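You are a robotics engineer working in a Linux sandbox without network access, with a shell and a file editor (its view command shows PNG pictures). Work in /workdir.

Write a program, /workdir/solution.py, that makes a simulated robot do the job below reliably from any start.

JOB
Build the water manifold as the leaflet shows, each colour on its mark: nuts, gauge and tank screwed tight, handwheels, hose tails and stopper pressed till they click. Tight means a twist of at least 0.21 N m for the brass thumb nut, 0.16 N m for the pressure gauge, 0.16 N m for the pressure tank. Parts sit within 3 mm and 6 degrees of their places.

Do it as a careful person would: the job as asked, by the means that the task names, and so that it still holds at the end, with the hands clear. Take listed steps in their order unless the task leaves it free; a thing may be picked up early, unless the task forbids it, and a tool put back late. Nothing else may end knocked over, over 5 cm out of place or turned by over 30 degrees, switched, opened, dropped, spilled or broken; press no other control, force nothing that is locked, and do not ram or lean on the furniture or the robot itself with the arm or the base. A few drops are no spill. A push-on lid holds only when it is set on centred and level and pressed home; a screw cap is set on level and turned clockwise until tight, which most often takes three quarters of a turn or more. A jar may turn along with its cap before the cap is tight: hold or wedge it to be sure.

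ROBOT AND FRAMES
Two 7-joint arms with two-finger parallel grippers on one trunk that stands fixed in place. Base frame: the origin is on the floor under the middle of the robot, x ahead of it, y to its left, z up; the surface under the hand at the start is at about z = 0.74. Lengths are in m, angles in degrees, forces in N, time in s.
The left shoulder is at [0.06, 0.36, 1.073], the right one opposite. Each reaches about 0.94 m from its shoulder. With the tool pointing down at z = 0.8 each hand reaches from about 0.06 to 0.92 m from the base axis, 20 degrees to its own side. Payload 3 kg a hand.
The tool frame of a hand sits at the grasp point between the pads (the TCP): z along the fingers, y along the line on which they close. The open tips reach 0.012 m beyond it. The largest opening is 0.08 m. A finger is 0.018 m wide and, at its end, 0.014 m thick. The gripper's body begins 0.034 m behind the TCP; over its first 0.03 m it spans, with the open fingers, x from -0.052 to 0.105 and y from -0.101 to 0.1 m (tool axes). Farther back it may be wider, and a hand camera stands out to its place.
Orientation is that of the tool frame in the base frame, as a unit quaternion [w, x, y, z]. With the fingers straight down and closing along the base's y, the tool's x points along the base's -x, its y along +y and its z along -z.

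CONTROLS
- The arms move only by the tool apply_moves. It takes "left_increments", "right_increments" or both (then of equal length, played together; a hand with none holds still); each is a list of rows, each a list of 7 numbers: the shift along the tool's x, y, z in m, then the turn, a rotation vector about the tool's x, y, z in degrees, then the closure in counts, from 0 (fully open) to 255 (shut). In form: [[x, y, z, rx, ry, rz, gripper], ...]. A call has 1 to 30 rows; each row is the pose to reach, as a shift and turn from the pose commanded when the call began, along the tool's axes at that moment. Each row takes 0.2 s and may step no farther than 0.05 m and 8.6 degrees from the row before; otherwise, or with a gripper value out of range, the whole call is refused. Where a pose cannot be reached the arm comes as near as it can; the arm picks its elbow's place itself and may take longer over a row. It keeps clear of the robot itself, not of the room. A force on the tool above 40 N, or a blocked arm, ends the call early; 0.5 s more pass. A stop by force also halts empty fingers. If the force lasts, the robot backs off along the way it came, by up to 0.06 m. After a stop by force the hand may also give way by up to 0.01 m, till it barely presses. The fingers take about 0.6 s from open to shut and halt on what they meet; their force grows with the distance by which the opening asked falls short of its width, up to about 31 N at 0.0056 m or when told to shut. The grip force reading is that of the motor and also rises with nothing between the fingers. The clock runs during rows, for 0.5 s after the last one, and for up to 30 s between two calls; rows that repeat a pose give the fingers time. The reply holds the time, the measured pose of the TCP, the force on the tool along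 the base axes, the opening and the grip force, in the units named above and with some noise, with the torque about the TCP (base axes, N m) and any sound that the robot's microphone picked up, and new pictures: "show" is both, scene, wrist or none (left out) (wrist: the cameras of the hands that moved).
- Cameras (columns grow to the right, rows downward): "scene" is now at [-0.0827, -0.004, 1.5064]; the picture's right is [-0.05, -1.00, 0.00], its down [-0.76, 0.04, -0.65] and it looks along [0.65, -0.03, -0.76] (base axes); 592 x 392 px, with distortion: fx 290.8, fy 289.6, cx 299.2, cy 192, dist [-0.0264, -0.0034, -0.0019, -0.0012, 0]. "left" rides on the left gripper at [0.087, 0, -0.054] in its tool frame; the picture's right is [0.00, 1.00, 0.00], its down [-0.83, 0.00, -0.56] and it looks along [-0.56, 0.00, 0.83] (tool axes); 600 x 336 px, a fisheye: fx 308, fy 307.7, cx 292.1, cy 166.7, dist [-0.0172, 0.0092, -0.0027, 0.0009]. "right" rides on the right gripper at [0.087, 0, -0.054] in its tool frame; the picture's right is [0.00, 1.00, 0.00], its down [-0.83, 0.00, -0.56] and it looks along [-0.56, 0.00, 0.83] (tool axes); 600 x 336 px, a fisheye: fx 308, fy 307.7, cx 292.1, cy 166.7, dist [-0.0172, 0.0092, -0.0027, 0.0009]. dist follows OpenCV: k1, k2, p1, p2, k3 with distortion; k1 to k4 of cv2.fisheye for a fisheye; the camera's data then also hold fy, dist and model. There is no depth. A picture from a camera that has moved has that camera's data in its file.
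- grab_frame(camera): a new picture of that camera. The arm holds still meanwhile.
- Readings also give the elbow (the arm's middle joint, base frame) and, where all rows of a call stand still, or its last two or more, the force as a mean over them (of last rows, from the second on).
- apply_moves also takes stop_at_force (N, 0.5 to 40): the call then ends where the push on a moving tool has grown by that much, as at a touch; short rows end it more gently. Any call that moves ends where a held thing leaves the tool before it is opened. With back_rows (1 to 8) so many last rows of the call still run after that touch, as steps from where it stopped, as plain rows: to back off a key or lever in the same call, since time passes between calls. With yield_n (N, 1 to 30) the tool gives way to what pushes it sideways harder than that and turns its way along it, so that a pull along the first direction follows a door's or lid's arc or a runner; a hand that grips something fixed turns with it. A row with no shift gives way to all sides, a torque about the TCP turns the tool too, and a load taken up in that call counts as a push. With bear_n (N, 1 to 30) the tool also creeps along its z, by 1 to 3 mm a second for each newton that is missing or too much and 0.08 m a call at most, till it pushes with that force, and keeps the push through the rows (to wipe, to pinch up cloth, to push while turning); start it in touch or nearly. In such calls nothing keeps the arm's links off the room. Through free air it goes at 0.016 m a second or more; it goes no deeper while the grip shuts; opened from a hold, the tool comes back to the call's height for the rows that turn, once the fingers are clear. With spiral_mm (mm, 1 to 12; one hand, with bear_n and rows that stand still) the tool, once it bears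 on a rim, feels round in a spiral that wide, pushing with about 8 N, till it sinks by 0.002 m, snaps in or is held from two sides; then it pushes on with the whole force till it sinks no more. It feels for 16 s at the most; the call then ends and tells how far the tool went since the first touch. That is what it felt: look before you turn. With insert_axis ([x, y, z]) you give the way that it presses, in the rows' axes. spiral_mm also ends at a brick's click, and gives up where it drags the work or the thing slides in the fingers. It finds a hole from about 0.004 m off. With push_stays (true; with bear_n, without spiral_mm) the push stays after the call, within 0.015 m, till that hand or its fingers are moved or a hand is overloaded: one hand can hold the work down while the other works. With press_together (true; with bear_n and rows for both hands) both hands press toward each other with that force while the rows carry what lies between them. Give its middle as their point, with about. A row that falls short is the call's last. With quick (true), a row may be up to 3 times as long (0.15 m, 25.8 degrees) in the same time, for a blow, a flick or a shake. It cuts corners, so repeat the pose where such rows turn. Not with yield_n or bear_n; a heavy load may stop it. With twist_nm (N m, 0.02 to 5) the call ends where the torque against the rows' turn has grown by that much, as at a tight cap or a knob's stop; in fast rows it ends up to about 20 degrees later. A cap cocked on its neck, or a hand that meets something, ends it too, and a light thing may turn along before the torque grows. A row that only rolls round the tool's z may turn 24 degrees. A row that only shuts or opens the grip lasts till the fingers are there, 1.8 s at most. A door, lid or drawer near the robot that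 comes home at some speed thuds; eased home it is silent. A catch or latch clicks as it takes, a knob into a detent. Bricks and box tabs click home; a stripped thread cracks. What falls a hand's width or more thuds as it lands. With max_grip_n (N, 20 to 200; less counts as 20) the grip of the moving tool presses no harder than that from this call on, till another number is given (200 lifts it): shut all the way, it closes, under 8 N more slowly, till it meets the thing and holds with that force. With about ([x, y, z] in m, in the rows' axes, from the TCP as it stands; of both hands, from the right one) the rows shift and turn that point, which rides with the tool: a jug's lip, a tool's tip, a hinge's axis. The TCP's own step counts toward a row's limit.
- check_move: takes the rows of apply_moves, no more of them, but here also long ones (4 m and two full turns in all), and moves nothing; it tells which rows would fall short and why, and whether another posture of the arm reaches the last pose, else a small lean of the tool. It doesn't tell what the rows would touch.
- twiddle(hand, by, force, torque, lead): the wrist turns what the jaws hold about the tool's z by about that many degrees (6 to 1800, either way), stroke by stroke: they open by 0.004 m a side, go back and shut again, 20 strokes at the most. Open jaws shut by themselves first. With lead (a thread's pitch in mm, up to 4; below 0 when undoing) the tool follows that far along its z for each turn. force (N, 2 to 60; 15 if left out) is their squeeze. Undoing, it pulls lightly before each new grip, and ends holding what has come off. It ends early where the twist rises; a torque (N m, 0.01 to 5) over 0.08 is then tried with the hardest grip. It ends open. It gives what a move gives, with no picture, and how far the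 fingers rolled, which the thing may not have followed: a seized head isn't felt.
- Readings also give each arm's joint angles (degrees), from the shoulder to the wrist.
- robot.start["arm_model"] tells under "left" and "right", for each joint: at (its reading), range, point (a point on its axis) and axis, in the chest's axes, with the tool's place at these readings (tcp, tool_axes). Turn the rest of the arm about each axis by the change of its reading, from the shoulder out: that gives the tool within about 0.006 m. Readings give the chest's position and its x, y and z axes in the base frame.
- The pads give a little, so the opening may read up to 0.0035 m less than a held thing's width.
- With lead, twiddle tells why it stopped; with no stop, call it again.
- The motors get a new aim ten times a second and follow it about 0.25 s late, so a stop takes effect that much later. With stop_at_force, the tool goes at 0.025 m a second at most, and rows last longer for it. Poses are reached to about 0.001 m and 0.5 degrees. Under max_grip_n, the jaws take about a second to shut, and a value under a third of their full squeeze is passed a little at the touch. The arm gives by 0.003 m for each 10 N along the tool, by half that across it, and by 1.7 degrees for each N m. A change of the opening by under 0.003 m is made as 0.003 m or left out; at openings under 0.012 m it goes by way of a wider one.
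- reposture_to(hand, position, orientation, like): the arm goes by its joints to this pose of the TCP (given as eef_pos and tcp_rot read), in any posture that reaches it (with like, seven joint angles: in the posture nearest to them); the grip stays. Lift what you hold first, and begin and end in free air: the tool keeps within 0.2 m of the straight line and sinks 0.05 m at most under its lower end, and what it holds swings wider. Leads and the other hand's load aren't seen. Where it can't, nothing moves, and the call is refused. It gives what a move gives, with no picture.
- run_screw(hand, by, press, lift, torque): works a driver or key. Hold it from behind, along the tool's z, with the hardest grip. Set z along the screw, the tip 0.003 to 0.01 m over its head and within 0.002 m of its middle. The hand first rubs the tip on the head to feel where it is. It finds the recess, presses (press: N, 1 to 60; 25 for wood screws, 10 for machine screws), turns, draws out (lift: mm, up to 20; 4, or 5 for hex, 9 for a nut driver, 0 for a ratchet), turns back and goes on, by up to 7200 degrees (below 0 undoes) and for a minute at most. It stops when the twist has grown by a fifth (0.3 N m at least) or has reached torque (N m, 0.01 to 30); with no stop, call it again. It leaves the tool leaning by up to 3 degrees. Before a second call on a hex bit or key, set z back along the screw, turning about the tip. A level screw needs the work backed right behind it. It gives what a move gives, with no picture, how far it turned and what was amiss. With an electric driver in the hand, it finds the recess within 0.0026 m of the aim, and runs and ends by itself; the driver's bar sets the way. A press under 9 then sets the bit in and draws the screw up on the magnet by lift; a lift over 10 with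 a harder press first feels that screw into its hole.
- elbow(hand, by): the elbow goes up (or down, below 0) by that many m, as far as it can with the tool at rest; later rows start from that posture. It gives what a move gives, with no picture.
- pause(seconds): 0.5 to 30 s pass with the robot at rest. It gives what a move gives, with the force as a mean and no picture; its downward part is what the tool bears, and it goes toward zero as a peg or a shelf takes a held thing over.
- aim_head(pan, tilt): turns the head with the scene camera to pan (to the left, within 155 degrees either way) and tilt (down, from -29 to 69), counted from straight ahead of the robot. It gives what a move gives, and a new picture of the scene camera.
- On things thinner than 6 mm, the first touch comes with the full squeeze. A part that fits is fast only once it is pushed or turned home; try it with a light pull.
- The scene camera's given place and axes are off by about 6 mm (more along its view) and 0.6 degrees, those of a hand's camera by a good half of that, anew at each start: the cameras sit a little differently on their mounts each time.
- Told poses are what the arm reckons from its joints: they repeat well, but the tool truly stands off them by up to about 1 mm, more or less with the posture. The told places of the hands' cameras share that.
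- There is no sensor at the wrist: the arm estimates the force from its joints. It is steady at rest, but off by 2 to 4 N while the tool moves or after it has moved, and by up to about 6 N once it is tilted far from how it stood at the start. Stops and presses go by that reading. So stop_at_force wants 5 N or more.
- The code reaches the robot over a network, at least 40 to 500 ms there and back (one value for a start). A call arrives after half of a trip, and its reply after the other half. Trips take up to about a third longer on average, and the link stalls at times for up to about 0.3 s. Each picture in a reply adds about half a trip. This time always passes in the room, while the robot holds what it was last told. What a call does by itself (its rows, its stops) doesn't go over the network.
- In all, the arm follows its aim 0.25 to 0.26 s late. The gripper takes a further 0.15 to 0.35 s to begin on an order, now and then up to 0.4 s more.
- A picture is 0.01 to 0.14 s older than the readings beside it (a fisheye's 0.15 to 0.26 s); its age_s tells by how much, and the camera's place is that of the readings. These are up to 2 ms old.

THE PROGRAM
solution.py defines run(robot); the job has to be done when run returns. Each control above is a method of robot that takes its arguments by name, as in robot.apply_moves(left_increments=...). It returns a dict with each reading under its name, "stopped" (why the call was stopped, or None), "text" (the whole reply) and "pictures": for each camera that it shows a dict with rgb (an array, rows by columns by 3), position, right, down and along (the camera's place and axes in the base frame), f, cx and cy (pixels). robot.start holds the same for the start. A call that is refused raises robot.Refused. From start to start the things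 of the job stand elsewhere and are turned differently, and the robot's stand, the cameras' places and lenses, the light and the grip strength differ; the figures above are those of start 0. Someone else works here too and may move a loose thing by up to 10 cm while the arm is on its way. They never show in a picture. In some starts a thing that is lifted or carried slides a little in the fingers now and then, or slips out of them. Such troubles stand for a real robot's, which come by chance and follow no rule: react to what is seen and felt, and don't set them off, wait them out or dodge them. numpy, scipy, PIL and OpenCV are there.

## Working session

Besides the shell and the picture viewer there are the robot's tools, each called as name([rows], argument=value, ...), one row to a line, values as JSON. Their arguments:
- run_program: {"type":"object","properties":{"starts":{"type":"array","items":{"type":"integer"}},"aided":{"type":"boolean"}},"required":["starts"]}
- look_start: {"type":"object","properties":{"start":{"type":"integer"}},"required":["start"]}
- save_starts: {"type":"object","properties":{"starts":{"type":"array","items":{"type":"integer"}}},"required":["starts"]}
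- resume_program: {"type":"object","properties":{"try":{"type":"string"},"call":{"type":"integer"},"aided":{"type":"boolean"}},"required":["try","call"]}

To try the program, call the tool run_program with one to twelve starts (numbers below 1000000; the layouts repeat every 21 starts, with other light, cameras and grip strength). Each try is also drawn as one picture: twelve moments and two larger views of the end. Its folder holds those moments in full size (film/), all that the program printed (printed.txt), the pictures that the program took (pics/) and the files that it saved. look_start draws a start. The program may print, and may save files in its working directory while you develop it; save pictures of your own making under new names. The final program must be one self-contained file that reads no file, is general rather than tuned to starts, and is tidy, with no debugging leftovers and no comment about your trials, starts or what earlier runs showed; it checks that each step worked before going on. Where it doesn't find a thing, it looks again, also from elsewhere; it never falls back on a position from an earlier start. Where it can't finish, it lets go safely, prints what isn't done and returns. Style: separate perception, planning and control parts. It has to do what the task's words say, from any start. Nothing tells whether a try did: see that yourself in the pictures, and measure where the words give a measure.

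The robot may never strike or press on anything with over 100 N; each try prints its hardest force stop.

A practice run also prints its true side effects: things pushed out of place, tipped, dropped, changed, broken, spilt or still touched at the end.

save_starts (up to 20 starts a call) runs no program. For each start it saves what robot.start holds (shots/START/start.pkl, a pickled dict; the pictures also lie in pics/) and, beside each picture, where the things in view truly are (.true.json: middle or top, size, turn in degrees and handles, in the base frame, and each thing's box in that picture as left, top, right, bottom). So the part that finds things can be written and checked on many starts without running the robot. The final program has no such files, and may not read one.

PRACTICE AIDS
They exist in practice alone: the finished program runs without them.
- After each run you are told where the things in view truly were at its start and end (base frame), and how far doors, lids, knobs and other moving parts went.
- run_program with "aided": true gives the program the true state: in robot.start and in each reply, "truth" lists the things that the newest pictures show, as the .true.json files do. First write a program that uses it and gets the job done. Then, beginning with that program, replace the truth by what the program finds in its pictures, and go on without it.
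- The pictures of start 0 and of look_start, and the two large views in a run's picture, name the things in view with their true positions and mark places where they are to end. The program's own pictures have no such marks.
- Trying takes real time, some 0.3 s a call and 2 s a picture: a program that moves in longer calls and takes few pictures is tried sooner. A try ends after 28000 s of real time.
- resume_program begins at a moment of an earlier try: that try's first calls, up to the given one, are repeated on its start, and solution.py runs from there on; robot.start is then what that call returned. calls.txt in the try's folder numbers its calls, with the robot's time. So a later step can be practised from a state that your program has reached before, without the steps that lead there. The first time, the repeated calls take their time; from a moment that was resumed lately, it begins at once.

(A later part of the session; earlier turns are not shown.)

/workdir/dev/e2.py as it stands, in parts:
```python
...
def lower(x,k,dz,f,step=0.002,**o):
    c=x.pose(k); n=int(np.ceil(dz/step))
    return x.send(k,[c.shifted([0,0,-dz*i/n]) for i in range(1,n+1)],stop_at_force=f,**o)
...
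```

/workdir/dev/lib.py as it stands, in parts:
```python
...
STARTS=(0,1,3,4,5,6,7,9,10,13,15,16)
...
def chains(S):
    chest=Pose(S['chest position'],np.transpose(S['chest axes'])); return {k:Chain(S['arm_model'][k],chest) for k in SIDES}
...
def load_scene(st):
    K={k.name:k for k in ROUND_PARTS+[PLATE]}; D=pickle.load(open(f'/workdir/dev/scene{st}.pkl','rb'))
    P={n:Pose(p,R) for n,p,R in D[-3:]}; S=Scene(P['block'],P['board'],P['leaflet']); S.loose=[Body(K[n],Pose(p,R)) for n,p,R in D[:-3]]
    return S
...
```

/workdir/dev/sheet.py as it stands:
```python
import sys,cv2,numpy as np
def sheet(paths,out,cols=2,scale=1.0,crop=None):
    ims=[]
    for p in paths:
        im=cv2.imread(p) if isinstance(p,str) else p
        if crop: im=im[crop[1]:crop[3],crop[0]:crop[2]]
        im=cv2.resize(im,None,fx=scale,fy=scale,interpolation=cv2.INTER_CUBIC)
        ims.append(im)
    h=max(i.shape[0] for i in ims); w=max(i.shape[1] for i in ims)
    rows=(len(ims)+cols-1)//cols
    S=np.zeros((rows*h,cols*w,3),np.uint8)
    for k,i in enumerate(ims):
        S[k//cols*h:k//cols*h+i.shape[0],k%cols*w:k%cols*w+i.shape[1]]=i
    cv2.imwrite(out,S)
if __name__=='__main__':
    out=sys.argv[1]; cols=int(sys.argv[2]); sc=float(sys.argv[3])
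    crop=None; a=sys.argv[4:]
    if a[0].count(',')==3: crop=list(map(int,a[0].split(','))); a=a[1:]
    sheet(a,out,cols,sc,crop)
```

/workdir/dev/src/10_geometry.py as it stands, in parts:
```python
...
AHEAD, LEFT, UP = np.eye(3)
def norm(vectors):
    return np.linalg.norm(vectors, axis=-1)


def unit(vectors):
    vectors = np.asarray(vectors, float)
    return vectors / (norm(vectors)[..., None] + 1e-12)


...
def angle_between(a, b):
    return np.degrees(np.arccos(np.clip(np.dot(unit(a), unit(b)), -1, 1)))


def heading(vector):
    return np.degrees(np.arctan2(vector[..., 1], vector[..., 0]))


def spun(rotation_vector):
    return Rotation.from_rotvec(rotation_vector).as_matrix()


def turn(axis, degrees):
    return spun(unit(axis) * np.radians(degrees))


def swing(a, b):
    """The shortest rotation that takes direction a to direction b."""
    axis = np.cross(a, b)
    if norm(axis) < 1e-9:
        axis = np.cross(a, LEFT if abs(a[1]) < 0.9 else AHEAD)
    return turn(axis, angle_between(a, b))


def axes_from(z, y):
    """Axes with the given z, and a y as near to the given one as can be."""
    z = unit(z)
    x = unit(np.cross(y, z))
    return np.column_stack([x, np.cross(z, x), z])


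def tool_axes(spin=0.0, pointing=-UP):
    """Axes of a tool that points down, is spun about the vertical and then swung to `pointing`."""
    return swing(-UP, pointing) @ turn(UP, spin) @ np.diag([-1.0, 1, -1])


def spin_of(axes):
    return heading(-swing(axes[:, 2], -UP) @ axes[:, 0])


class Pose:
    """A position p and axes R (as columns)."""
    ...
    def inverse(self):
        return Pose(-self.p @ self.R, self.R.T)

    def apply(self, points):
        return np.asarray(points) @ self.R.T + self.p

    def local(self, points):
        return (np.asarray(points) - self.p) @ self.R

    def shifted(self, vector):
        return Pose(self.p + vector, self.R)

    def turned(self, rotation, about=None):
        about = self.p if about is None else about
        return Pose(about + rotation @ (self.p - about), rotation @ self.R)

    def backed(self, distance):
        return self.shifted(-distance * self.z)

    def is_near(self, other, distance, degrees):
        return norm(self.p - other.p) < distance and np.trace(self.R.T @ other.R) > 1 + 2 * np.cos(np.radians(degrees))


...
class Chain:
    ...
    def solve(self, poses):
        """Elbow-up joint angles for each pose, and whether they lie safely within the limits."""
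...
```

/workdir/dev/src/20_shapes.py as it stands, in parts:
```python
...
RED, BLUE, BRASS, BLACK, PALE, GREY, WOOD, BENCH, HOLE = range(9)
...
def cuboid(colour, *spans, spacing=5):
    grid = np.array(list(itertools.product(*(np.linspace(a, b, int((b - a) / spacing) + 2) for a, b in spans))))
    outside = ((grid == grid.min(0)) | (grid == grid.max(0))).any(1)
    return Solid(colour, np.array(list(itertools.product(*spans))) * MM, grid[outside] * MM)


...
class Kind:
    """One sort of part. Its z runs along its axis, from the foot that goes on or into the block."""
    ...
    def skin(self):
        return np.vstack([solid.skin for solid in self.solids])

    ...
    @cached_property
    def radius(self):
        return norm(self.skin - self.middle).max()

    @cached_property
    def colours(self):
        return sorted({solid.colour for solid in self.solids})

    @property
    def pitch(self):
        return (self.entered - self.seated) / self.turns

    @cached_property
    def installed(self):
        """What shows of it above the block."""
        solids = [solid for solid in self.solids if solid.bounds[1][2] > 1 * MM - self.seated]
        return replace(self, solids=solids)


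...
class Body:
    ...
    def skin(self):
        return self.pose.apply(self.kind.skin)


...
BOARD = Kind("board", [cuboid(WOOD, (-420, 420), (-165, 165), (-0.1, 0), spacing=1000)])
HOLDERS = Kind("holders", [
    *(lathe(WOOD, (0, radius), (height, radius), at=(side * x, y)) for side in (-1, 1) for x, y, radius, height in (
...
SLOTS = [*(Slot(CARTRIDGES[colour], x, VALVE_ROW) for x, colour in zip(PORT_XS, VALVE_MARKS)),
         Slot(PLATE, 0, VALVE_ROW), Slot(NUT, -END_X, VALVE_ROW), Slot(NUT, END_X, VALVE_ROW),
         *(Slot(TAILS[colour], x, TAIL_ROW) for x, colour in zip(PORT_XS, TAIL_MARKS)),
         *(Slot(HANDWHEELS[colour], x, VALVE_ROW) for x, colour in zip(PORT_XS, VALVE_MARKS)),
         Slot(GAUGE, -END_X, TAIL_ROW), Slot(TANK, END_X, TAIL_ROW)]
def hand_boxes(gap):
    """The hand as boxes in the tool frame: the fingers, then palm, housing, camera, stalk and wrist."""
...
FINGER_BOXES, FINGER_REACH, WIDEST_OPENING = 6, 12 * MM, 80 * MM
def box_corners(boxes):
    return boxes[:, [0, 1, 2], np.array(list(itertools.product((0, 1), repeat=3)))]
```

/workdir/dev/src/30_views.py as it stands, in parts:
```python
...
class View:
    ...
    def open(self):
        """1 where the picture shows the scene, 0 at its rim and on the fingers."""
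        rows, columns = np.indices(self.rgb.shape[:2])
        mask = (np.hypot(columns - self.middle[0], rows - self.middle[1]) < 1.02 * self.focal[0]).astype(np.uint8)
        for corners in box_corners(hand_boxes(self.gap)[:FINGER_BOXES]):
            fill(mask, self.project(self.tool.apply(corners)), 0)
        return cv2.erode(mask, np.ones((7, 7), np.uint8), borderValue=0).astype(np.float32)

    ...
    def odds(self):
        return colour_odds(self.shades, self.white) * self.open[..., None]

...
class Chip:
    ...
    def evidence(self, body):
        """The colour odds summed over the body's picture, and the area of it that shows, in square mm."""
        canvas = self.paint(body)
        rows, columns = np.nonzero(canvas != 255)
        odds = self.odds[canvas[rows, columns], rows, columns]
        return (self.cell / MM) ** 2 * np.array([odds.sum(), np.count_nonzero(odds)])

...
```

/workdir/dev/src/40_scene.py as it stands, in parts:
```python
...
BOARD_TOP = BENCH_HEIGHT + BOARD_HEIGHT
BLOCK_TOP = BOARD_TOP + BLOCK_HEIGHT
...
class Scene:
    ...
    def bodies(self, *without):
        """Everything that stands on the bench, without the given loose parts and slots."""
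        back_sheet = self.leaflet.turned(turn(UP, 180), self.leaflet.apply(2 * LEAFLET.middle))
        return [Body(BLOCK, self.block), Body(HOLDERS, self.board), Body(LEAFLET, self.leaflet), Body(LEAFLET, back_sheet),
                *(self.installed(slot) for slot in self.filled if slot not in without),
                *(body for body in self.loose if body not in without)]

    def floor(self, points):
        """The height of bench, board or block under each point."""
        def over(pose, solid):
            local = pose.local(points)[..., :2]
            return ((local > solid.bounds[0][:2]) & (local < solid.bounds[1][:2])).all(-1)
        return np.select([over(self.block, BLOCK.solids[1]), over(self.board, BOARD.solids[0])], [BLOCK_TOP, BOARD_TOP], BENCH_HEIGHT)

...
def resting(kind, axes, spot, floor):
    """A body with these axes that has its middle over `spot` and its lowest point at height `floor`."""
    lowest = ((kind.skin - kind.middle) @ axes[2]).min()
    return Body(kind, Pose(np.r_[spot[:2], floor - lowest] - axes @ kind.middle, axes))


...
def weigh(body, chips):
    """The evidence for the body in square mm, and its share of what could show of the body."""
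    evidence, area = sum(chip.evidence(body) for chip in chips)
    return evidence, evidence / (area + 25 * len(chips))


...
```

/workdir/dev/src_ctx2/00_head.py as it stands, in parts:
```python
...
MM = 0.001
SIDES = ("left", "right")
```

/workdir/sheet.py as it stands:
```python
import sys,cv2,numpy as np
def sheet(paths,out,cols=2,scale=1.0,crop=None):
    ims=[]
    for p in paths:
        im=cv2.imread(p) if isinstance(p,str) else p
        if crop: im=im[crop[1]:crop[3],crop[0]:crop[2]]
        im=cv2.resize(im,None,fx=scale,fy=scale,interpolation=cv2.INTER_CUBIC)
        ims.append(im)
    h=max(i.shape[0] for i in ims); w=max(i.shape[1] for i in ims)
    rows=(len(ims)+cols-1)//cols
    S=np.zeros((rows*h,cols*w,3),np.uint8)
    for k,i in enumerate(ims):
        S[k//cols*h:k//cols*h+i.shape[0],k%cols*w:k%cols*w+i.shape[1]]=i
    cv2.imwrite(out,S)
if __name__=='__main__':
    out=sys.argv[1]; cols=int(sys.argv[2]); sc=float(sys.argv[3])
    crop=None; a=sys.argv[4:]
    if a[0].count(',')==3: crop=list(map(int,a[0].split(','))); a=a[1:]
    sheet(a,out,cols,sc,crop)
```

View /workdir/v/a.png

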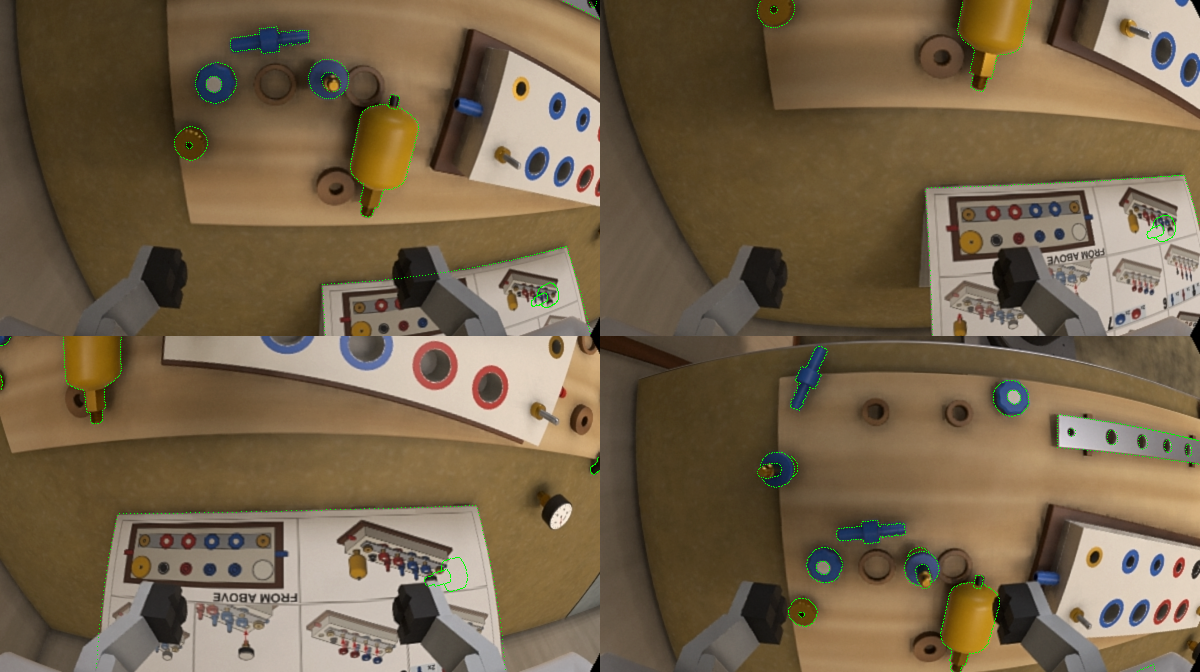

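```bash
cd /workdir; python3 - <<'EOF'
p='dev/src/30_views.py'; s=open(p).read()
s=s.replace('''        """The colour odds summed over the body's picture, and the area of it that shows, in square mm."""''','''        """The colour odds summed over the body's picture, the area of it that shows and its whole area, in square mm."""''')
s=s.replace("np.array([odds.sum(), np.count_nonzero(odds)])","np.array([odds.sum(), np.count_nonzero(odds), len(odds)])")
open(p,'w').write(s)
p='dev/src/40_scene.py'; s=open(p).read()
s=s.replace('''    evidence, area = sum(chip.evidence(body) for chip in chips)
    return evidence, evidence / (area + 25 * len(chips))''','''    evidence, shown, whole = sum(chip.evidence(body) for chip in chips)
    return evidence, evidence / max(shown, 0.3 * whole, 1)''')
open(p,'w').write(s)
EOF
cat > dev/src/50_planning.py <<'EOF'


# ======================================================================================
# Planning: grips, hand-overs, resting places and routes (costs are in seconds)
# ======================================================================================

LEAST_ROOM, AMPLE_ROOM, TRAVEL_ROOM = 2 * MM, 7 * MM, 15 * MM
FENCE = 0.59               # how far the hands may go to either side of the board's middle
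HOVER = 70 * MM
ROW_SHIFT, ROW_TURN, ROW_ROLL = 45 * MM, 8.0, 23.0
HAND_OVER_COST, SET_DOWN_COST = 20, 60


@dataclass
class Load:
    """A held part: its pose in the tool frame, and its width between the fingers."""
    kind: Kind
    pose: Pose
    width: float

    @property
    def box(self):
        points = self.pose.apply(self.kind.skin)
        return np.column_stack([points.min(0), points.max(0)])[None]


@dataclass
class Aim:
    """A pose for a hand and the opening of its fingers there."""
    hand: "Hand"
    tool: Pose
    opening: float
    cost: float = 0.0
    load: Load = None          # what the hand will hold once it shuts there
    body: Body = None          # the loose part that this is

    def dearer(self, cost, **changes):
        return replace(self, cost=self.cost + cost, **changes)


def cheapest(aims):
    return min(filter(None, aims), key=lambda aim: aim.cost, default=None)


def swept_hand(opening):
    """The room that the hand needs to come and go along its own axis."""
    boxes = hand_boxes(opening)
    boxes[:, 2, 0] = boxes[:, 2, 0].min()
    return boxes


@cache
def hand_skin(opening):
    return np.vstack([cuboid(GREY, *box / MM, spacing=6).skin for box in hand_boxes(opening)])


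def box_distance(points, boxes):
    """The least distance between the points and the boxes; zero if a point lies inside."""
    outside = np.maximum(np.maximum(boxes[..., 0] - points[:, None], points[:, None] - boxes[..., 1]), 0)
    return np.sqrt((outside ** 2).sum(-1).min(initial=1))


class Obstacles:
    """Everything on the bench, as points."""

    def __init__(self, scene, *without):
        self.scene = scene
        self.points = np.vstack([body.skin for body in scene.bodies(*without) + [Body(BOARD_RIM, scene.board)]])

    def room(self, tool, boxes):
        """How far boxes in the tool frame stay off everything. The floor is known best, so its gap counts more."""
        corners = tool.apply(box_corners(boxes).reshape(-1, 3))
        bounds = min((corners[:, 2] - self.scene.floor(corners)).min(), FENCE - np.abs(self.scene.board.local(corners)[:, 0]).max())
        if bounds < 0:
            return bounds
        near = ((self.points > corners.min(0) - TRAVEL_ROOM) & (self.points < corners.max(0) + TRAVEL_ROOM)).all(1)
        return min(3 * bounds, box_distance(tool.local(self.points[near]), boxes), TRAVEL_ROOM)


def lies_on(upper, lower):
    if norm(upper.centre - lower.centre) > upper.kind.radius + lower.kind.radius:
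        return False
    above, below = np.nonzero(cdist(upper.skin[:, :2], lower.skin[:, :2]) < 2 * MM)
    return len(above) > 20 and (upper.skin[above, 2] - lower.skin[below, 2]).mean() > 4 * MM


def grip_poses(body):
    """Poses of a hand that could take the body from above, with the width between its fingers."""
    kind, pose = body.kind, body.pose
    if kind is PLATE:
        for spin, roll, shift in itertools.product((0, 180), (0, -7, 7, -12, 12), (0, -52, 52)):
            across = turn(pose.x, roll) @ pose.y
            yield Pose(pose.apply([shift * MM, 0, 6 * MM]), axes_from(turn(pose.x, roll) @ -pose.z, across) @ turn(UP, spin)), 32 * MM
        return
    beneath = swing(UP, pose.z) @ AHEAD if body.tilt % 180 < 1 else unit(pose.z[2] * pose.z - UP)
    for azimuth in range(0, 360, 15):
        inward = turn(pose.z, azimuth) @ beneath
        across = np.cross(pose.z, inward)
        places = [(height * MM * pose.z, turn(across, -slant) @ -pose.z, across, width)
                  for height, width, slants in kind.grips for slant in slants]
        if kind.end_grip:
            height, width, offset = kind.end_grip
            places.append(((height * pose.z - offset * inward) * MM, inward, pose.z, width))
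        for place, pointing, closing, width in places:
            if angle_between(pointing, -UP) < 50:
                for sign in (1, -1):
                    yield Pose(pose.p + place, axes_from(pointing, sign * closing)), width * MM


def pinches_cleanly(load):
    """Whether only the pads meet the part when the hand shuts on it."""
    points = load.pose.apply(load.kind.skin)
    return box_distance(points, swept_hand(load.width + 2 * MM)) > 0


def slant_of(tool):
    return angle_between(tool.z, -UP)


def opening_for(width, slack):
    return min(width + slack, WIDEST_OPENING)


def leg(start, goal, spin_change):
    """Rows from one pose to another, with the spare spin as a quick roll half-way."""
    spin, tilt = spin_of(start.R), 1.3 * angle_between(start.z, goal.z)
    count = 2 * int(np.ceil(max(norm(goal.p - start.p) / ROW_SHIFT, tilt / (0.8 * ROW_TURN), 1) / 2))
    limit = count * 0.8 * (ROW_TURN - tilt / count)
    roll = spin_change - np.clip(spin_change, -limit, limit)
    rolls = int(np.ceil(abs(roll) / ROW_ROLL))
    stations = [(t, 0) for t in range(1, count // 2 + 1)] + [(count // 2, i / rolls) for i in range(1, rolls + 1)] \
        + [(t, 1) for t in range(count // 2 + 1, count + 1)]
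    return [Pose(start.p + (goal.p - start.p) * t / count,
                 tool_axes(spin + (spin_change - roll) * t / count + roll * rolled, start.z + (goal.z - start.z) * t / count))
            for t, rolled in stations]


def line(start, goal, step=ROW_SHIFT):
    """Rows straight from one pose to a near one."""
    rotation = Rotation.from_matrix(goal.R @ start.R.T).as_rotvec()
    count = int(np.ceil(max(norm(goal.p - start.p) / step, np.degrees(norm(rotation)) / ROW_TURN, 1)))
    return [start.turned(spun(t * rotation)).shifted(t * (goal.p - start.p)) for t in np.arange(1, count + 1) / count]


def route(hand, goal, obstacles=None):
    """Rows that take a hand to the goal, as low over the obstacles as is safe; None if there is no way."""
    start, boxes = hand.tool, hand_boxes(hand.gap)
    if start.is_near(goal, 20 * MM, 20):
        return line(start, goal)
    if hand.load:
        boxes = np.vstack([boxes, hand.load.box])
    spin_change = hand.chain.spin_change(hand.joints, hand.chain.solve([goal])[0][0])
    best, best_room = None, LEAST_ROOM
    for level in min(start.p[2], goal.p[2]) + np.arange(0, 0.25, 0.02):
        first, last = (pose.shifted(UP * max(level - pose.p[2], 0)) for pose in (start, goal))
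        across = leg(first, last, spin_change)
        room = min(obstacles.room(pose, boxes) for pose in halved([first] + across)) if obstacles else TRAVEL_ROOM
        if room > best_room:
            best, best_room = line(start, first) * (level > start.p[2]) + across + line(last, goal) * (level > goal.p[2]), room
        if room >= TRAVEL_ROOM:
            break
    return best


def halved(poses):
    """The poses, and those half-way between them."""
    return poses + [Pose((a.p + b.p) / 2, axes_from(a.z + b.z, a.y + b.y)) for a, b in zip(poses, poses[1:])]


def viewpoint(hand, target, spin, distance, lean):
    """The pose from which the hand's camera looks at the target; leaning makes it look more steeply."""
    axes = tool_axes(spin, turn(UP, spin) @ turn(LEFT, lean) @ -UP)
    return Pose(target - axes @ hand.camera.apply([0, 0, distance]), axes)


def survey_poses(hand, block):
    """Poses that show the block from several sides, and then the hand's half of the bench."""
    side = hand.outward
    stations = [(-0.01, 0, BLOCK_TOP, 0, 0.28, 0), (0, 0.02, BLOCK_TOP, -80, 0.26, 0), (0, 0.06, BLOCK_TOP, 80, 0.28, 10),
                (0, 0.04, BLOCK_TOP, 0, 0.22, 25), (-0.13, 0.05, BOARD_TOP, 0, 0.28, 25), (-0.10, 0.32, BOARD_TOP, 0, 0.28, 25),
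                (0.04, 0.32, BOARD_TOP, 0, 0.28, 10), (0.17, 0.32, BOARD_TOP, 0, 0.3, 0), (0.18, 0.08, BOARD_TOP, 0, 0.3, 0)]
    return [viewpoint(hand, np.array([block.p[0] + x, block.p[1] + side * y, z]), side * spin, distance, lean)
            for x, y, z, spin, distance, lean in stations]


class Planner:
    """Chooses the next pose from the state of the scene and the hands."""

    def __init__(self, scene, hands):
        self.scene, self.hands = scene, hands
        self.refused, self.onward_costs = [], {}

    def start_afresh(self):
        self.refused, self.onward_costs = [], {}

    def refuse(self, aim):
        """Keeps later plans away from a pose that did not work."""
        self.refused.append(aim)
        self.onward_costs = {}

    def other(self, hand):
        return self.hands[1 - self.hands.index(hand)]

    def slot_for(self, kind):
        return next(slot for slot in SLOTS if slot.kind is kind and slot not in self.scene.filled)

    def within_reach(self, aims):
        """The aims that their hands can take, each with the cost of getting there."""
        found = []
        for hand in self.hands:
            own = [aim for aim in aims if aim.hand is hand
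                   and not any(bad.hand is hand and bad.tool.is_near(aim.tool, 25 * MM, 10) for bad in self.refused)]
            if own:
                now, joints_now = hand.tool, hand.joints
                for aim, joints, solved in zip(own, *hand.chain.solve([aim.tool for aim in own])):
                    if solved and aim.tool.backed(0.2).p[0] > 0.2:
                        found.append(aim.dearer(3 * norm(aim.tool.p - now.p) + 0.6 * abs(joints[6] - joints_now[6]) + slant_of(aim.tool) / 5))
        return sorted(found, key=lambda aim: aim.cost)

    @staticmethod
    def with_room(aim, obstacles):
        """The aim with a cost for its lack of room, or None if it has too little."""
        room = obstacles.room(aim.tool, swept_hand(aim.opening))
        return aim.dearer(1.5 * max(AMPLE_ROOM - room, 0) / MM) if room >= LEAST_ROOM else None

    def best(self, aims, complete):
        """The cheapest of the aims once `complete` has added what else each costs, or has ruled it out."""
        best = None
        for aim in self.within_reach(aims):
            if best and aim.cost >= best.cost:
                break
            best = cheapest([best, complete(aim)])
        return best

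    def fetch(self, kind):
        """The grip on a part of this kind, or else on a part that is in the way of one; None if there is neither."""
        wanted = [body for body in self.scene.loose if body.kind is kind]
        if aim := cheapest(self.grip(body) for body in wanted):
            return aim
        for body in wanted:
            distances = {other: cdist(body.skin[::9], other.skin[::9]).min() for other in self.scene.loose if other is not body}
            near = sorted((other for other in distances if distances[other] < 0.12), key=distances.get)
            for away in [[other] for other in near] + [near]:
                if self.grip(body, away) and (aim := cheapest(self.grip(other, wanted=False) for other in away)):
                    return aim
        return None

    def grip(self, body, away=(), wanted=True):
        """The best grip on a loose part, as if the parts `away` were gone; a wanted one should lead on to its slot."""
        if any(lies_on(other, body) for other in self.scene.loose if other is not body and other not in away):
            return None
        obstacles, slot = Obstacles(self.scene, body, *away), self.slot_for(body.kind)
        carrying = 10 * norm(slot.pose(self.scene.block, 0).p - body.centre)

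        def complete(aim):
            choices = []
            for back, (slack, cost) in itertools.product((0, 2, 4, 6), ((16, 0), (9, 3), (5, 8))):
                if not choices or choices[-1].cost > aim.cost + back / 2 + cost:
                    tool, width = aim.tool.backed(back * MM), aim.opening
                    load = Load(body.kind, tool.inverse() @ body.pose, width)
                    choice = self.with_room(aim.dearer(back / 2 + cost, tool=tool, load=load, opening=opening_for(width, slack * MM)), obstacles)
                    if choice and pinches_cleanly(load):
                        choices.append(cheapest(choices + [choice]))
            return choices[-1].dearer(self.onward_cost(aim.hand, choices[-1].load) if wanted else 0) if choices else None

        return self.best([Aim(hand, tool, width, carrying, body=body) for tool, width in grip_poses(body) for hand in self.hands], complete)

    def onward_cost(self, hand, load):
        """What it takes to get a part from this grip into its slot."""
        key = (hand, load.kind, *np.round(np.r_[load.pose.p / (4 * MM), 8 * load.pose.z]).astype(int))
        if key not in self.onward_costs:
            if seating := self.seating(hand, load):
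                self.onward_costs[key] = slant_of(seating.tool) / 3
            elif meeting := self.hand_over(hand, load):
                self.onward_costs[key] = HAND_OVER_COST + meeting[1].cost / 4
            else:
                self.onward_costs[key] = SET_DOWN_COST
        return self.onward_costs[key]

    def seating(self, hand, load):
        """The pose in which the hand has put its load into the slot, or None."""
        kind = load.kind
        if angle_between(load.pose.z, -UP) > (8 if kind.is_tippy else 32):
            return None
        seat, obstacles = self.slot_for(kind).pose(self.scene.block, kind.entered), Obstacles(self.scene)
        aims = [Aim(hand, seat.turned(turn(UP, yaw)) @ load.pose.inverse(), opening_for(load.width, slack * MM), cost)
                for yaw in range(0, 360, 180 if kind is PLATE else 15) for slack, cost in ((14, 0), (7, 2))]

        def complete(aim):
            stroke = np.degrees(hand.chain.limits[6, 1] - hand.chain.solve([aim.tool])[0][0, 6]) if kind.is_tippy else 360
            roomy = self.with_room(replace(aim, tool=aim.tool.shifted(2 * MM * UP)), obstacles) if stroke > FIRST_STROKE + 20 else None
            return roomy and replace(roomy, tool=aim.tool)

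        return self.best(aims, complete)

    def taking_poses(self, load):
        """Poses in the holder's tool frame in which the other hand can take the load by its head, with their room."""
        height, width, _ = load.kind.grips[0]
        axis = load.pose.z
        across = np.cross(axis, UP) if 20 < angle_between(axis, UP) < 160 else LEFT
        for azimuth, back in itertools.product((0, 180, 90, 270), (0, 3 * MM)):
            tool = Pose(load.pose.p + (height * MM + back) * axis, axes_from(-axis, turn(axis, azimuth) @ across))
            opening = opening_for(width * MM, 14 * MM)
            room = box_distance(tool.apply(hand_skin(opening)), swept_hand(opening_for(load.width, 10 * MM)))
            if room >= LEAST_ROOM:
                yield tool, opening, Load(load.kind, tool.inverse() @ load.pose, width * MM), (back + 2 * max(AMPLE_ROOM - room, 0)) / MM

    def hand_over(self, giver, load):
        """The aims of both hands at which the other takes the load so that it can seat it, or None."""
        if load.kind is PLATE or angle_between(load.pose.z, -UP) < 60:
            return None
        taker, obstacles, pairs = self.other(giver), Obstacles(self.scene), []
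        for relative, opening, taken, cost in self.taking_poses(load):
            if not self.seating(taker, taken):
                continue
            onward = UP - relative.z
            below = np.cross(onward, UP + relative.z if norm(UP + relative.z) > 0.3 else AHEAD)
            for x, z, twist in itertools.product((0, 0.08), (0.9, 0.95, 1.0), (0, -30, 30, 90, -90, 180)):
                toward = -giver.outward * LEFT
                axes = axes_from(toward, turn(toward, twist) @ np.cross(toward, -UP)) @ axes_from(onward, below).T
                tool = Pose([np.clip(self.scene.board.p[0] - 0.07, 0.42, 0.5) + x, 0, z], axes)
                extra = cost + 40 * (x + z - 0.9) + abs(twist) / 15
                pairs.append((Aim(giver, tool, opening_for(load.width, 10 * MM), extra), Aim(taker, tool @ relative, opening, extra, taken)))
        in_reach = {aim.tool for aim in self.within_reach([aim for pair in pairs for aim in pair])}
        for give, take in sorted(pairs, key=lambda pair: pair[0].cost):
            poses = ((give.tool, np.vstack([swept_hand(give.opening), load.box])), (take.tool, swept_hand(take.opening)))
            if {give.tool, take.tool} <= in_reach and all(obstacles.room(*pose) >= TRAVEL_ROOM for pose in poses):
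                return give, take
        return None

    def resting_place(self, hand, load):
        """The pose in which the hand has set its load down on a free spot from which it can go on, or None."""
        scene, kind, obstacles = self.scene, load.kind, Obstacles(self.scene)
        others = np.array([body.centre for body in scene.loose] + [scene.block.p])
        grid = scene.board.apply([[x * MM, y * MM, 0] for x in range(-390, 391, 30) for y in range(-130, 131, 26)])
        aims = []
        for spot in grid[(cdist(grid[:, :2], obstacles.points[obstacles.points[:, 2] > BOARD_TOP + MM, :2][::5]).min(1) > 0.03)]:
            crowding = 60 * np.maximum(0.13 - norm(others - spot), 0).sum()
            for spin, tilt in itertools.product(range(0, 360, 45), kind.rests):
                axis = tool_axes(spin) @ load.pose.z
                if abs(angle_between(axis, UP) - tilt) < 48:
                    axes = swing(axis, turn(UP, heading(axis)) @ turn(LEFT, tilt) @ UP) @ tool_axes(spin) @ load.pose.R
                    body = resting(kind, axes, spot, BOARD_TOP)
                    aims.append(Aim(hand, body.pose @ load.pose.inverse(), opening_for(load.width, 10 * MM), crowding + 30 * (tilt == 180), body=body))
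        trials = itertools.count()

        def complete(aim):
            hold = replace(aim, tool=aim.tool.shifted(MM * UP))
            if not self.with_room(hold, obstacles) or obstacles.room(hold.tool.shifted(5 * MM * UP), load.box) < 0.6 * TRAVEL_ROOM:
                return None
            if not any(self.leads_on(aim.body)):
                return aim.dearer(SET_DOWN_COST)
            if next(trials) > 8:
                return None
            onward = self.grip(aim.body)
            return aim.dearer(0 if onward and onward.cost < SET_DOWN_COST else SET_DOWN_COST)

        return self.best(aims, complete)

    def leads_on(self, body):
        """For the most direct grips on a part that are within reach, whether they lead on to its slot."""
        aims = [Aim(hand, tool, width) for tool, width in grip_poses(body) if slant_of(tool) < 12 for hand in self.hands]
        for aim in self.within_reach(aims):
            yield self.onward_cost(aim.hand, Load(body.kind, aim.tool.inverse() @ body.pose, aim.opening)) < SET_DOWN_COST

    def over(self, slot, height, opening):
        """An upright hand over the slot, with its TCP at this height over the block, or None."""
        spot, obstacles = slot.pose(self.scene.block, height).p, Obstacles(self.scene, slot)
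        aims = [Aim(hand, Pose(spot, tool_axes(spin)), opening, 20 * norm(hand.tool.p - spot)) for hand in self.hands for spin in range(0, 360, 10)]
        return self.best(aims, lambda aim: self.with_room(aim, obstacles))

    def lookouts(self, spot):
        """Aims of an empty hand that show a spot from its left and from its right."""
        obstacles, aims = Obstacles(self.scene), []
        for offset in (0.07, -0.07):
            choices = [Aim(hand, viewpoint(hand, spot + offset * LEFT, spin, distance, lean), hand.gap, (25 - lean) / 2 + abs(spin) / 20)
                       for hand in self.hands if not hand.load and (not aims or hand is aims[0].hand)
                       for spin, distance, lean in itertools.product((0, -45, 45), (0.24, 0.29), (20, 10, 0))]
            aim = self.best(choices, lambda aim: aim if obstacles.room(aim.tool, hand_boxes(aim.opening)) >= TRAVEL_ROOM else None)
            aims += [aim] if aim else []
        return aims
EOF
python3 - <<'EOF'
p='/workdir/dev/src/20_shapes.py'; s=open(p).read()
s=s.replace('''HOLDERS = Kind(''','''BOARD_RIM = Kind("rim", [*(cuboid(WOOD, (-420, 420), (y, y), (-9, 0)) for y in (-165, 165)),
                         *(cuboid(WOOD, (x, x), (-165, 165), (-9, 0)) for x in (-420, 420))])
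HOLDERS = Kind(''')
s=s.replace('''    @property
    def pitch(self):''','''    @property
    def is_tippy(self):
        """Whether it has to be screwed in some way before it stands by itself."""
        return self.touch - self.entered < 5 * MM

    @property
    def pitch(self):''')
open(p,'w').write(s)
p='/workdir/dev/src/50_planning.py'; s=open(p).read()
s=s.replace("HAND_OVER_COST, SET_DOWN_COST = 20, 60\n","FIRST_STROKE = 170         # degrees by which a tippy part is screwed in before the hand lets go\nHAND_OVER_COST, SET_DOWN_COST = 20, 60\n")
open(p,'w').write(s)
EOF
cat > dev/t_plan.py <<'EOF'
exec(open('/workdir/dev/lib.py').read())
class FakeHand:
    def __init__(s,side,chain):
        s.side,s.chain,s.load,s.gap=side,chain,None,0.08; s.outward=1 if side=='left' else -1
        s.camera=Pose([0.087,0,-0.054],axes_from([-0.5627,0,0.8267],[-0.8267,0,-0.5627])); s.park()
    def go(s,p): s.tool=p; s.joints=s.chain.solve([p])[0][0]
    def park(s): s.go(Pose([0.38,0.42*s.outward,1.05],tool_axes()))
def desc(a): return '%s (%.2f %.2f %.3f) spin %.0f tilt %.0f open %.0f cost %.0f'%(a.hand.side[0].upper(),*a.tool.p,spin_of(a.tool.R),slant_of(a.tool),a.opening*1000,a.cost)
def simulate(S,H,verbose=True):
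    P=Planner(S,H); stats=dict(ho=0,relay=0,fail=[],rows=0)
    def travel(h,goal):
        r=route(h,goal,Obstacles(S))
        if r is None: print('      NO ROUTE'); stats['fail'].append('route')
        else:
            stats['rows']+=len(r)
            for a,b in zip([h.tool]+r,r):
                ang=np.degrees(Rotation.from_matrix(a.R.T@b.R).magnitude()); d=norm(a.p-b.p)
                assert d<0.0495 and (ang<8.55 or (ang<23.9 and d<1e-9 and angle_between(a.z,b.z)<1e-2)),(ang,d)
            assert r[-1].is_near(goal,1e-6,0.01)
            if not h.chain.solve(r)[1].all(): print('      path leaves the reach',h.chain.solve(r)[1].astype(int))
        h.go(goal)
    for slot in SLOTS:
        P.start_afresh(); log=[]; t0=time.time(); odd=False
        for it in range(12):
            h=next((h for h in H if h.load),None)
            if h is None:
                a=P.fetch(slot.kind)
                if a is None: log.append('NO GRIP'); break
                log.append('pick %s t%.0f slant %.0f '%('' if a.body.kind is slot.kind else a.body.kind.name,a.body.tilt,angle_between(a.load.pose.z,-UP))+desc(a))
                a.hand.gap=a.opening; travel(a.hand,a.tool.backed(HOVER)); S.loose.remove(a.body); a.hand.load=a.load; a.hand.gap=a.load.width; a.hand.go(a.tool.shifted(0.025*UP)); P.other(a.hand).park()
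                odd|=slant_of(a.tool)>20 or a.opening-a.load.width<0.012
            elif h.load.kind is slot.kind and (a:=P.seating(h,h.load)):
                log.append('seat '+desc(a)); travel(h,a.tool.shifted(UP*(slot.kind.touch-slot.kind.entered+0.015))); h.load=None; S.filled.append(slot); h.go(a.tool.backed(0.05)); odd|=slant_of(a.tool)>8
                k=slot.kind
                if k.clicks or k.turns:
                    o=P.over(slot,k.seated+k.length+FINGER_REACH,0) if k.clicks else P.over(slot,k.seated+k.grips[0][0]*MM+0.002,k.grips[0][1]*MM+0.01)
                    if o is None: log.append('NO FASTEN'); odd=True
                break
            elif h.load.kind is slot.kind and (m:=P.hand_over(h,h.load)):
                log.append('over '+desc(m[0])+' > '+desc(m[1])); travel(h,m[0].tool); travel(m[1].hand,m[1].tool.backed(0.05)); h.load=None; h.park(); m[1].hand.load=m[1].load; m[1].hand.go(m[1].tool); m[1].hand.gap=m[1].load.width; stats['ho']+=1
            else:
                a=P.resting_place(h,h.load); odd=True
                if a is None: log.append('NO REST'); break
                log.append('rest t%.0f '%a.body.tilt+desc(a)); travel(h,a.tool.shifted(0.02*UP)); h.load=None; S.loose.append(a.body); h.go(a.tool.backed(HOVER)); stats['relay']+=1
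        if slot not in S.filled:
            stats['fail'].append(slot.kind.name); S.filled.append(slot); odd=True
            for h in H: h.load=None
            w=[b for b in S.loose if b.kind is slot.kind]
            if w and 'NO GRIP' in log: print('   ',[(b.centre,b.tilt,heading(b.pose.z)) for b in w]); S.loose.remove(w[0])
        if verbose or odd: print('  %-16s %.1fs'%(slot.kind.name,time.time()-t0),' | '.join(log))
    return stats
if __name__=='__main__':
    for st in map(int,sys.argv[2:]) if sys.argv[2:] else STARTS:
        S=load_scene(st); C=chains(pickle.load(open(f'/workdir/shots/{st}/start.pkl','rb'))); H=[FakeHand(k,C[k]) for k in SIDES]
        print('==',st); t=time.time(); print('  ',simulate(S,H,sys.argv[1]=='v'),'%.0fs'%(time.time()-t))
EOF
export OMP_NUM_THREADS=1; python3 dev/t_det.py 13 | grep -v '^board\|^leaflet' | cut -c1-260; timeout 500 python3 dev/t_plan.py v 0 | cut -c1-420
```

```text
plate 0.85 0.74 [ 0.42 -0.16  0.76] 0.0429180636619659
== 13 t 17.8 missing [] min share 0.66 ag 0.68
== 0Traceback (most recent call last):
  File "/workdir/dev/t_plan.py", line 55, in <module>
    print('==',st); t=time.time(); print('  ',simulate(S,H,sys.argv[1]=='v'),'%.0fs'%(time.time()-t))
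                                              ~~~~~~~~^^^^^^^^^^^^^^^^^^^^^^
  File "/workdir/dev/t_plan.py", line 30, in simulate
    a.hand.gap=a.opening; travel(a.hand,a.tool.backed(HOVER)); S.loose.remove(a.body); a.hand.load=a.load; a.hand.gap=a.load.width; a.hand.go(a.tool.shifted(0.025*UP)); P.other(a.hand).park()
                          ~~~~~~^^^^^^^^^^^^^^^^^^^^^^^^^^^^^
  File "/workdir/dev/t_plan.py", line 12, in travel
    r=route(h,goal,Obstacles(S))
  File "/workdir/dev/src/50_planning.py", line 160, in route
    best, best_room = line(start, first) * (level > start.p[2]) + across + line(last, goal) * (level > goal.p[2]), room
                      ~~~~~~~~~~~~~~~~~~~^~~~~~~~~~~~~~~~~~~~~~
TypeError: can't multiply sequence by non-int of type 'numpy.bool'
```

```bash
cd /workdir; python3 - <<'EOF'
p='/workdir/dev/src/50_planning.py'; s=open(p).read()
s=s.replace('''            best, best_room = line(start, first) * (level > start.p[2]) + across + line(last, goal) * (level > goal.p[2]), room
''','''            rise, descent = (line(a, b) if norm(a.p - b.p) else [] for a, b in ((start, first), (last, goal)))
            best, best_room = rise + across + descent, room
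''')
open(p,'w').write(s)
EOF
export OMP_NUM_THREADS=1; timeout 500 python3 dev/t_plan.py v 0 | cut -c1-420
```

```text
== 0
      path leaves the reach [0 0 0 1 1 1 1 1]
  blue cartridge   0.3s pick  t0 slant 0 R (0.60 -0.28 0.794) spin 15 tilt 0 open 27 cost 5 | seat R (0.53 0.07 0.820) spin 45 tilt 0 open 25 cost 1
      path leaves the reach [0 0 0 0 0 0 0 1 1 1 1 1 1 1 1 1 1 1]
  blue cartridge   0.3s pick  t0 slant 0 L (0.41 -0.30 0.794) spin -75 tilt 0 open 27 cost 6 | seat L (0.53 0.02 0.820) spin -45 tilt 0 open 25 cost 1
  red cartridge    0.4s pick  t0 slant 0 L (0.62 0.32 0.794) spin -15 tilt 0 open 27 cost 5 | seat L (0.53 -0.03 0.820) spin -57 tilt 0 open 25 cost 1
  red cartridge    0.5s pick  t0 slant 0 L (0.64 0.42 0.785) spin -15 tilt 0 open 27 cost 7 | seat L (0.53 -0.09 0.820) spin -60 tilt 0 open 25 cost 2
  keeper plate     1.1s pick  t0 slant 7 L (0.42 -0.01 0.767) spin -90 tilt 7 open 48 cost 11 | seat L (0.53 -0.01 0.817) spin -90 tilt 7 open 46 cost 6
      path leaves the reach [0 0 0 1 1 1 1 1]
  thumb nut        1.3s pick  t0 slant 0 R (0.62 -0.37 0.764) spin -15 tilt 0 open 45 cost 6 | seat R (0.52 0.13 0.833) spin 30 tilt 0 open 43 cost 2
      path leaves the reach [0 1 1 1 1 1 1 1 1 1 1]
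  thumb nut        1.3s pick  t14 slant 0 L (0.71 0.39 0.762) spin -65 tilt 14 open 45 cost 15 | seat L (0.53 -0.14 0.839) spin -113 tilt 0 open 43 cost 2
      path leaves the reach [0 0 0 1 1 1 1 1 1]
      path leaves the reach [0 0 0 0 0 0 0 0 0 0 0 0 0 1 1 1]
  blue hose tail   2.3s pick  t89 slant 110 R (0.55 -0.38 0.766) spin 49 tilt 21 open 28 cost 33 | over R (0.47 0.00 0.900) spin -90 tilt 55 open 22 cost 0 > L (0.47 0.04 0.919) spin -90 tilt 55 open 26 cost 0 | seat L (0.59 0.07 0.827) spin -171 tilt 0 open 26 cost 0
      path leaves the reach [0 0 1 1 1 1 1 1 1 1]
      path leaves the reach [0 0 0 0 0 0 0 0 0 0 0 1 1 1]
  blue hose tail   7.6s pick pressure tank t92 slant 90 R (0.69 -0.35 0.774) spin 35 tilt 2 open 66 cost 4 | rest t90 R (0.67 -0.19 0.774) spin 90 tilt 0 open 60 cost 1 | pick  t89 slant 90 R (0.66 -0.37 0.765) spin -75 tilt 1 open 28 cost 30 | over R (0.47 0.00 0.900) spin 90 tilt 45 open 22 cost 0 > L (0.47 0.03 0.923) spin 90 tilt 45 open 26 cost 0 | seat L (0.59 0.02 0.827) spin 20 tilt 0 open 26 cost 0
      path leaves the reach [0 0 0 0 0 0 0 0 0 0 0 1 1 1]
  red hose tail    2.3s pick  t89 slant 90 L (0.57 0.36 0.764) spin -80 tilt 1 open 28 cost 29 | over L (0.47 0.00 0.900) spin -90 tilt 45 open 22 cost 0 > R (0.47 -0.03 0.925) spin -90 tilt 45 open 26 cost 0 | seat R (0.59 -0.03 0.827) spin -14 tilt 0 open 26 cost 1
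      path leaves the reach [0 0 0 0 0 0 1 1 1 1]
  blanking stopper 2.5s pick  t81 slant 90 L (0.53 0.45 0.755) spin 69 tilt 9 open 28 cost 74 | NO REST
      path leaves the reach [0 0 0 0 0 0 0 0 0 0 0 0 0 0 0 0 0]
      path leaves the reach [1 0 1 1 1 1 1 1 1 1 1 1 1 1 1 1]
  blue handwheel   2.0s pick  t41 slant 0 R (0.36 -0.06 0.763) spin -179 tilt 41 open 49 cost 15 | seat R (0.53 0.07 0.847) spin 68 tilt 0 open 47 cost 1
      path leaves the reach [1 0 0 1 1 1 1 1 1 1 1 1 1 1]
  blue handwheel   1.2s pick  t0 slant 25 R (0.45 -0.41 0.767) spin 75 tilt 25 open 49 cost 22 | seat R (0.53 0.02 0.846) spin 90 tilt 25 open 47 cost 6
  red handwheel    1.2s pick  t0 slant 0 R (0.46 0.31 0.764) spin 120 tilt 0 open 49 cost 6 | seat R (0.53 -0.03 0.843) spin 90 tilt 0 open 47 cost 1
  red handwheel    0.8s pick  t0 slant 0 R (0.38 0.37 0.764) spin 120 tilt 0 open 49 cost 7 | seat R (0.53 -0.09 0.843) spin 90 tilt 0 open 47 cost 2
  pressure gauge   0.8s pick  t0 slant 0 R (0.72 0.07 0.787) spin 45 tilt 0 open 57 cost 3 | seat R (0.58 0.13 0.843) spin 120 tilt 0 open 55 cost 1
      path leaves the reach [0 0 0 0 0 0 0 0 0 0 0 1 1 1]
  pressure tank    5.9s pick  t90 slant 90 R (0.67 -0.19 0.780) spin 90 tilt 0 open 66 cost 25 | over R (0.47 0.00 0.900) spin 90 tilt 45 open 60 cost 0 > L (0.47 0.03 0.917) spin 90 tilt 45 open 64 cost 0 | seat L (0.59 -0.14 0.881) spin -118 tilt 0 open 64 cost 2
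   {'ho': 4, 'relay': 1, 'fail': ['blanking stopper'], 'rows': 541} 32s
```

```bash
cd /workdir; cat dev/t_ik.py | head -40; python3 - <<'EOF'
exec(open('/workdir/dev/lib.py').read())
S=pickle.load(open(f'/workdir/shots/0/start.pkl','rb')); C=chains(S)
for k in SIDES: print(np.degrees(C[k].limits).T)
for p in ([0.38,-0.42,1.05],[0.45,-0.41,0.767],[0.3,-0.36,0.76],[0.27,-0.16,0.76],[0.42,-0.42,1.15],[0.8,-0.2,0.77],[0.84,-0.2,0.77]):
    q,ok=C['right'].solve([Pose(p,tool_axes())]); print(p,np.degrees(q[0]),ok)
import glob
for f in glob.glob('/workdir/runs/0*/log.pkl'):
    try: L=pickle.load(open(f,'rb'))
    except Exception as e: continue
    if not isinstance(L,list): continue
    q=np.array([r[k+'_joint angles'] for r in L if isinstance(r,dict) and 'left_joint angles' in r for k in SIDES])
    if len(q): print(f[14:28],q.min(0),q.max(0))
EOF
```

```text
import glob,pickle,time
for f in ('00_head','10_geometry'): exec(open(f'/workdir/dev/src/{f}.py').read())
for st in (0,9,13):
    L=pickle.load(open(f'/workdir/runs/006_start{st}/log.pkl','rb'))
    chest=Pose(L[0]['chest position'],np.transpose(L[0]['chest axes']))
    for side in SIDES:
        ch=Chain(L[0]['arm_model'][side],chest)
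        rs=[r for r in L[1:] if side in r['pictures']]
        ps=[Pose(r[side+'_eef_pos'],Rotation.from_quat(r[side+'_tcp_rot'],scalar_first=True).as_matrix()) for r in rs]
        t=time.time(); q,ok=ch.solve(ps); t=time.time()-t
        if st==9:
          for r,a,o in zip(rs,q,ok): print(side,np.degrees(a).round(0),r[side+'_joint angles'],o)
        print(t,ok,[round(ch.spin_change(q[i],q[i+1])) for i in range(4)])
# reach
for d in np.arange(0.7,0.86,0.02):
    q,ok=ch.solve([Pose([0.06+d,-0.36,z],tool_axes()) for z in (0.76,0.83,0.9)]); print(d.round(2),ok,np.degrees(q[:,3]).round())
[[-164.  -99. -164.    6. -164.  -33. -209.]
 [ 164.   99.  164.  174.  164.  179.  119.]]
[[-164.  -99. -164.    6. -164.  -33. -209.]
 [ 164.   99.  164.  174.  164.  179.  119.]]
[0.38, -0.42, 1.05] [-10.67 -39.89   0.   158.49   0.01  61.4  -10.65] [False]
[0.45, -0.41, 0.767] [ -7.35  18.64   0.   154.81   0.01   6.54  -7.33] [False]
[0.3, -0.36, 0.76] [ -0.05  13.99   0.   178.83  -0.01 -12.82  -0.02] [False]
[0.27, -0.16, 0.76] [ 43.6   14.77   0.   171.31  -0.02  -6.08  43.65] [False]
[0.42, -0.42, 1.15] [ -9.52 -35.35   0.   140.61   0.    74.73  -9.49] [ True]
[0.8, -0.2, 0.77] [12.17 61.44  0.   67.09 -0.   51.47 12.2 ] [ True]
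[0.84, -0.2, 0.77] [11.56 75.71  0.   40.27 -0.   64.02 11.59] [ True]
010_start6/log [  -4.5  -40.2   -6.    53.3  -28.3   30.4 -129.7] [ 43.9  67.9  29.  158.7   0.7  67.9  51.3]
008_start0/log [ -5.  -40.   -5.4 125.4  -3.8  24.5 -81.5] [ 18.1  27.6   5.4 158.6   0.8  61.4  23.3]
006_start5/log [-11.4 -42.7  -9.2  96.6 -11.   43.4 -46.7] [ 29.   27.5  32.8 155.3  14.4  74.4 108.2]
006_start9/log [ -8.9 -42.3 -11.4  27.8 -20.5  46.5 -67.8] [ 37.5  68.5  30.1 155.3  13.1  97.  119.1]
007_start10/lo [ -86.4  -56.1 -110.6   83.1 -125.6  -23.6  -90.3] [111.7  44.8 135.3 163.2  12.3  80.2 116.3]
011_start6/log [  -4.6  -40.1   -6.1   26.5  -32.1   49.8 -158.9] [ 49.2  72.5  33.2 158.7   1.8  81.3  51.1]
006_start16/lo [ -9.  -42.9 -11.2  92.2  -9.6  40.2 -45.8] [ 30.7  20.8  37.4 155.8  19.8  69.2 113.1]
006_start7/log [ -5.3 -42.7  -8.4  65.9 -16.2  48.3 -54.6] [ 25.6  49.4  32.2 155.4  12.3  88.1 111.2]
006_start0/log [ -8.  -42.7  -8.9  90.9 -11.   46.3 -48.7] [ 27.6  34.8  29.4 155.3  12.1  78.1 108.4]
009_start0/log [  -8.5  -74.8 -121.2   77.7  -66.9    5.5 -208.4] [163.9  43.   53.2 164.6  40.2  78.3 118.8]
007_start13/lo [ -8.3 -41.8 -18.1  32.7 -35.  -10.3 -65. ] [ 34.1  67.2  35.6 155.   22.4 100.8 118.7]
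006_start3/log [ -6.2 -42.4  -7.3 108.7  -5.4  40.6 -50.1] [ 29.7  22.2  31.4 155.3  19.5  69.8 114.5]
007_start15/lo [  -2.3  -42.4  -19.1   77.4  -55.1    4.3 -127.4] [ 50.7  47.8  35.6 155.4  44.5  92.8 118.7]
011_start0/log [ -5.1 -40.1 -37.1 116.  -14.9  16.9 -81.2] [ 64.8  34.2  17.7 158.6  26.7  61.5 116.5]
006_start1/log [-11.6 -42.7 -10.9  82.3 -10.7  48.  -47.4] [ 33.5  38.1  28.7 155.1  12.   81.8 105.7]
006_start10/lo [ -6.3 -42.6  -8.6  83.3 -12.6  45.6 -54.3] [ 24.   40.1  33.3 155.3  12.4  80.1 113.5]
006_start4/log [ -7.3 -42.5 -12.3  51.  -15.8  47.3 -59.7] [ 33.8  56.9  27.7 155.1  12.1  93.6 113.8]
006_start15/lo [ -9.3 -42.4 -11.3  77.  -16.1  42.  -64.1] [ 50.6  41.5  35.5 155.3  15.4  81.  118.9]
010_start0/log [ -5.1 -39.7  -5.4 125.4  -3.9  24.9  -7.4] [ 18.1  27.7   5.4 158.5   3.7  61.2  97.4]
006_start6/log [ -4.9 -42.3 -11.1  48.4 -15.6  48.9 -56.5] [ 31.4  58.1  27.2 155.2  11.9  95.3 111. ]
006_start13/lo [ -6.6 -42.2  -7.   31.6 -22.6  45.7 -65. ] [ 34.1  67.7  35.7 155.2  13.3 101.4 119. ]
```

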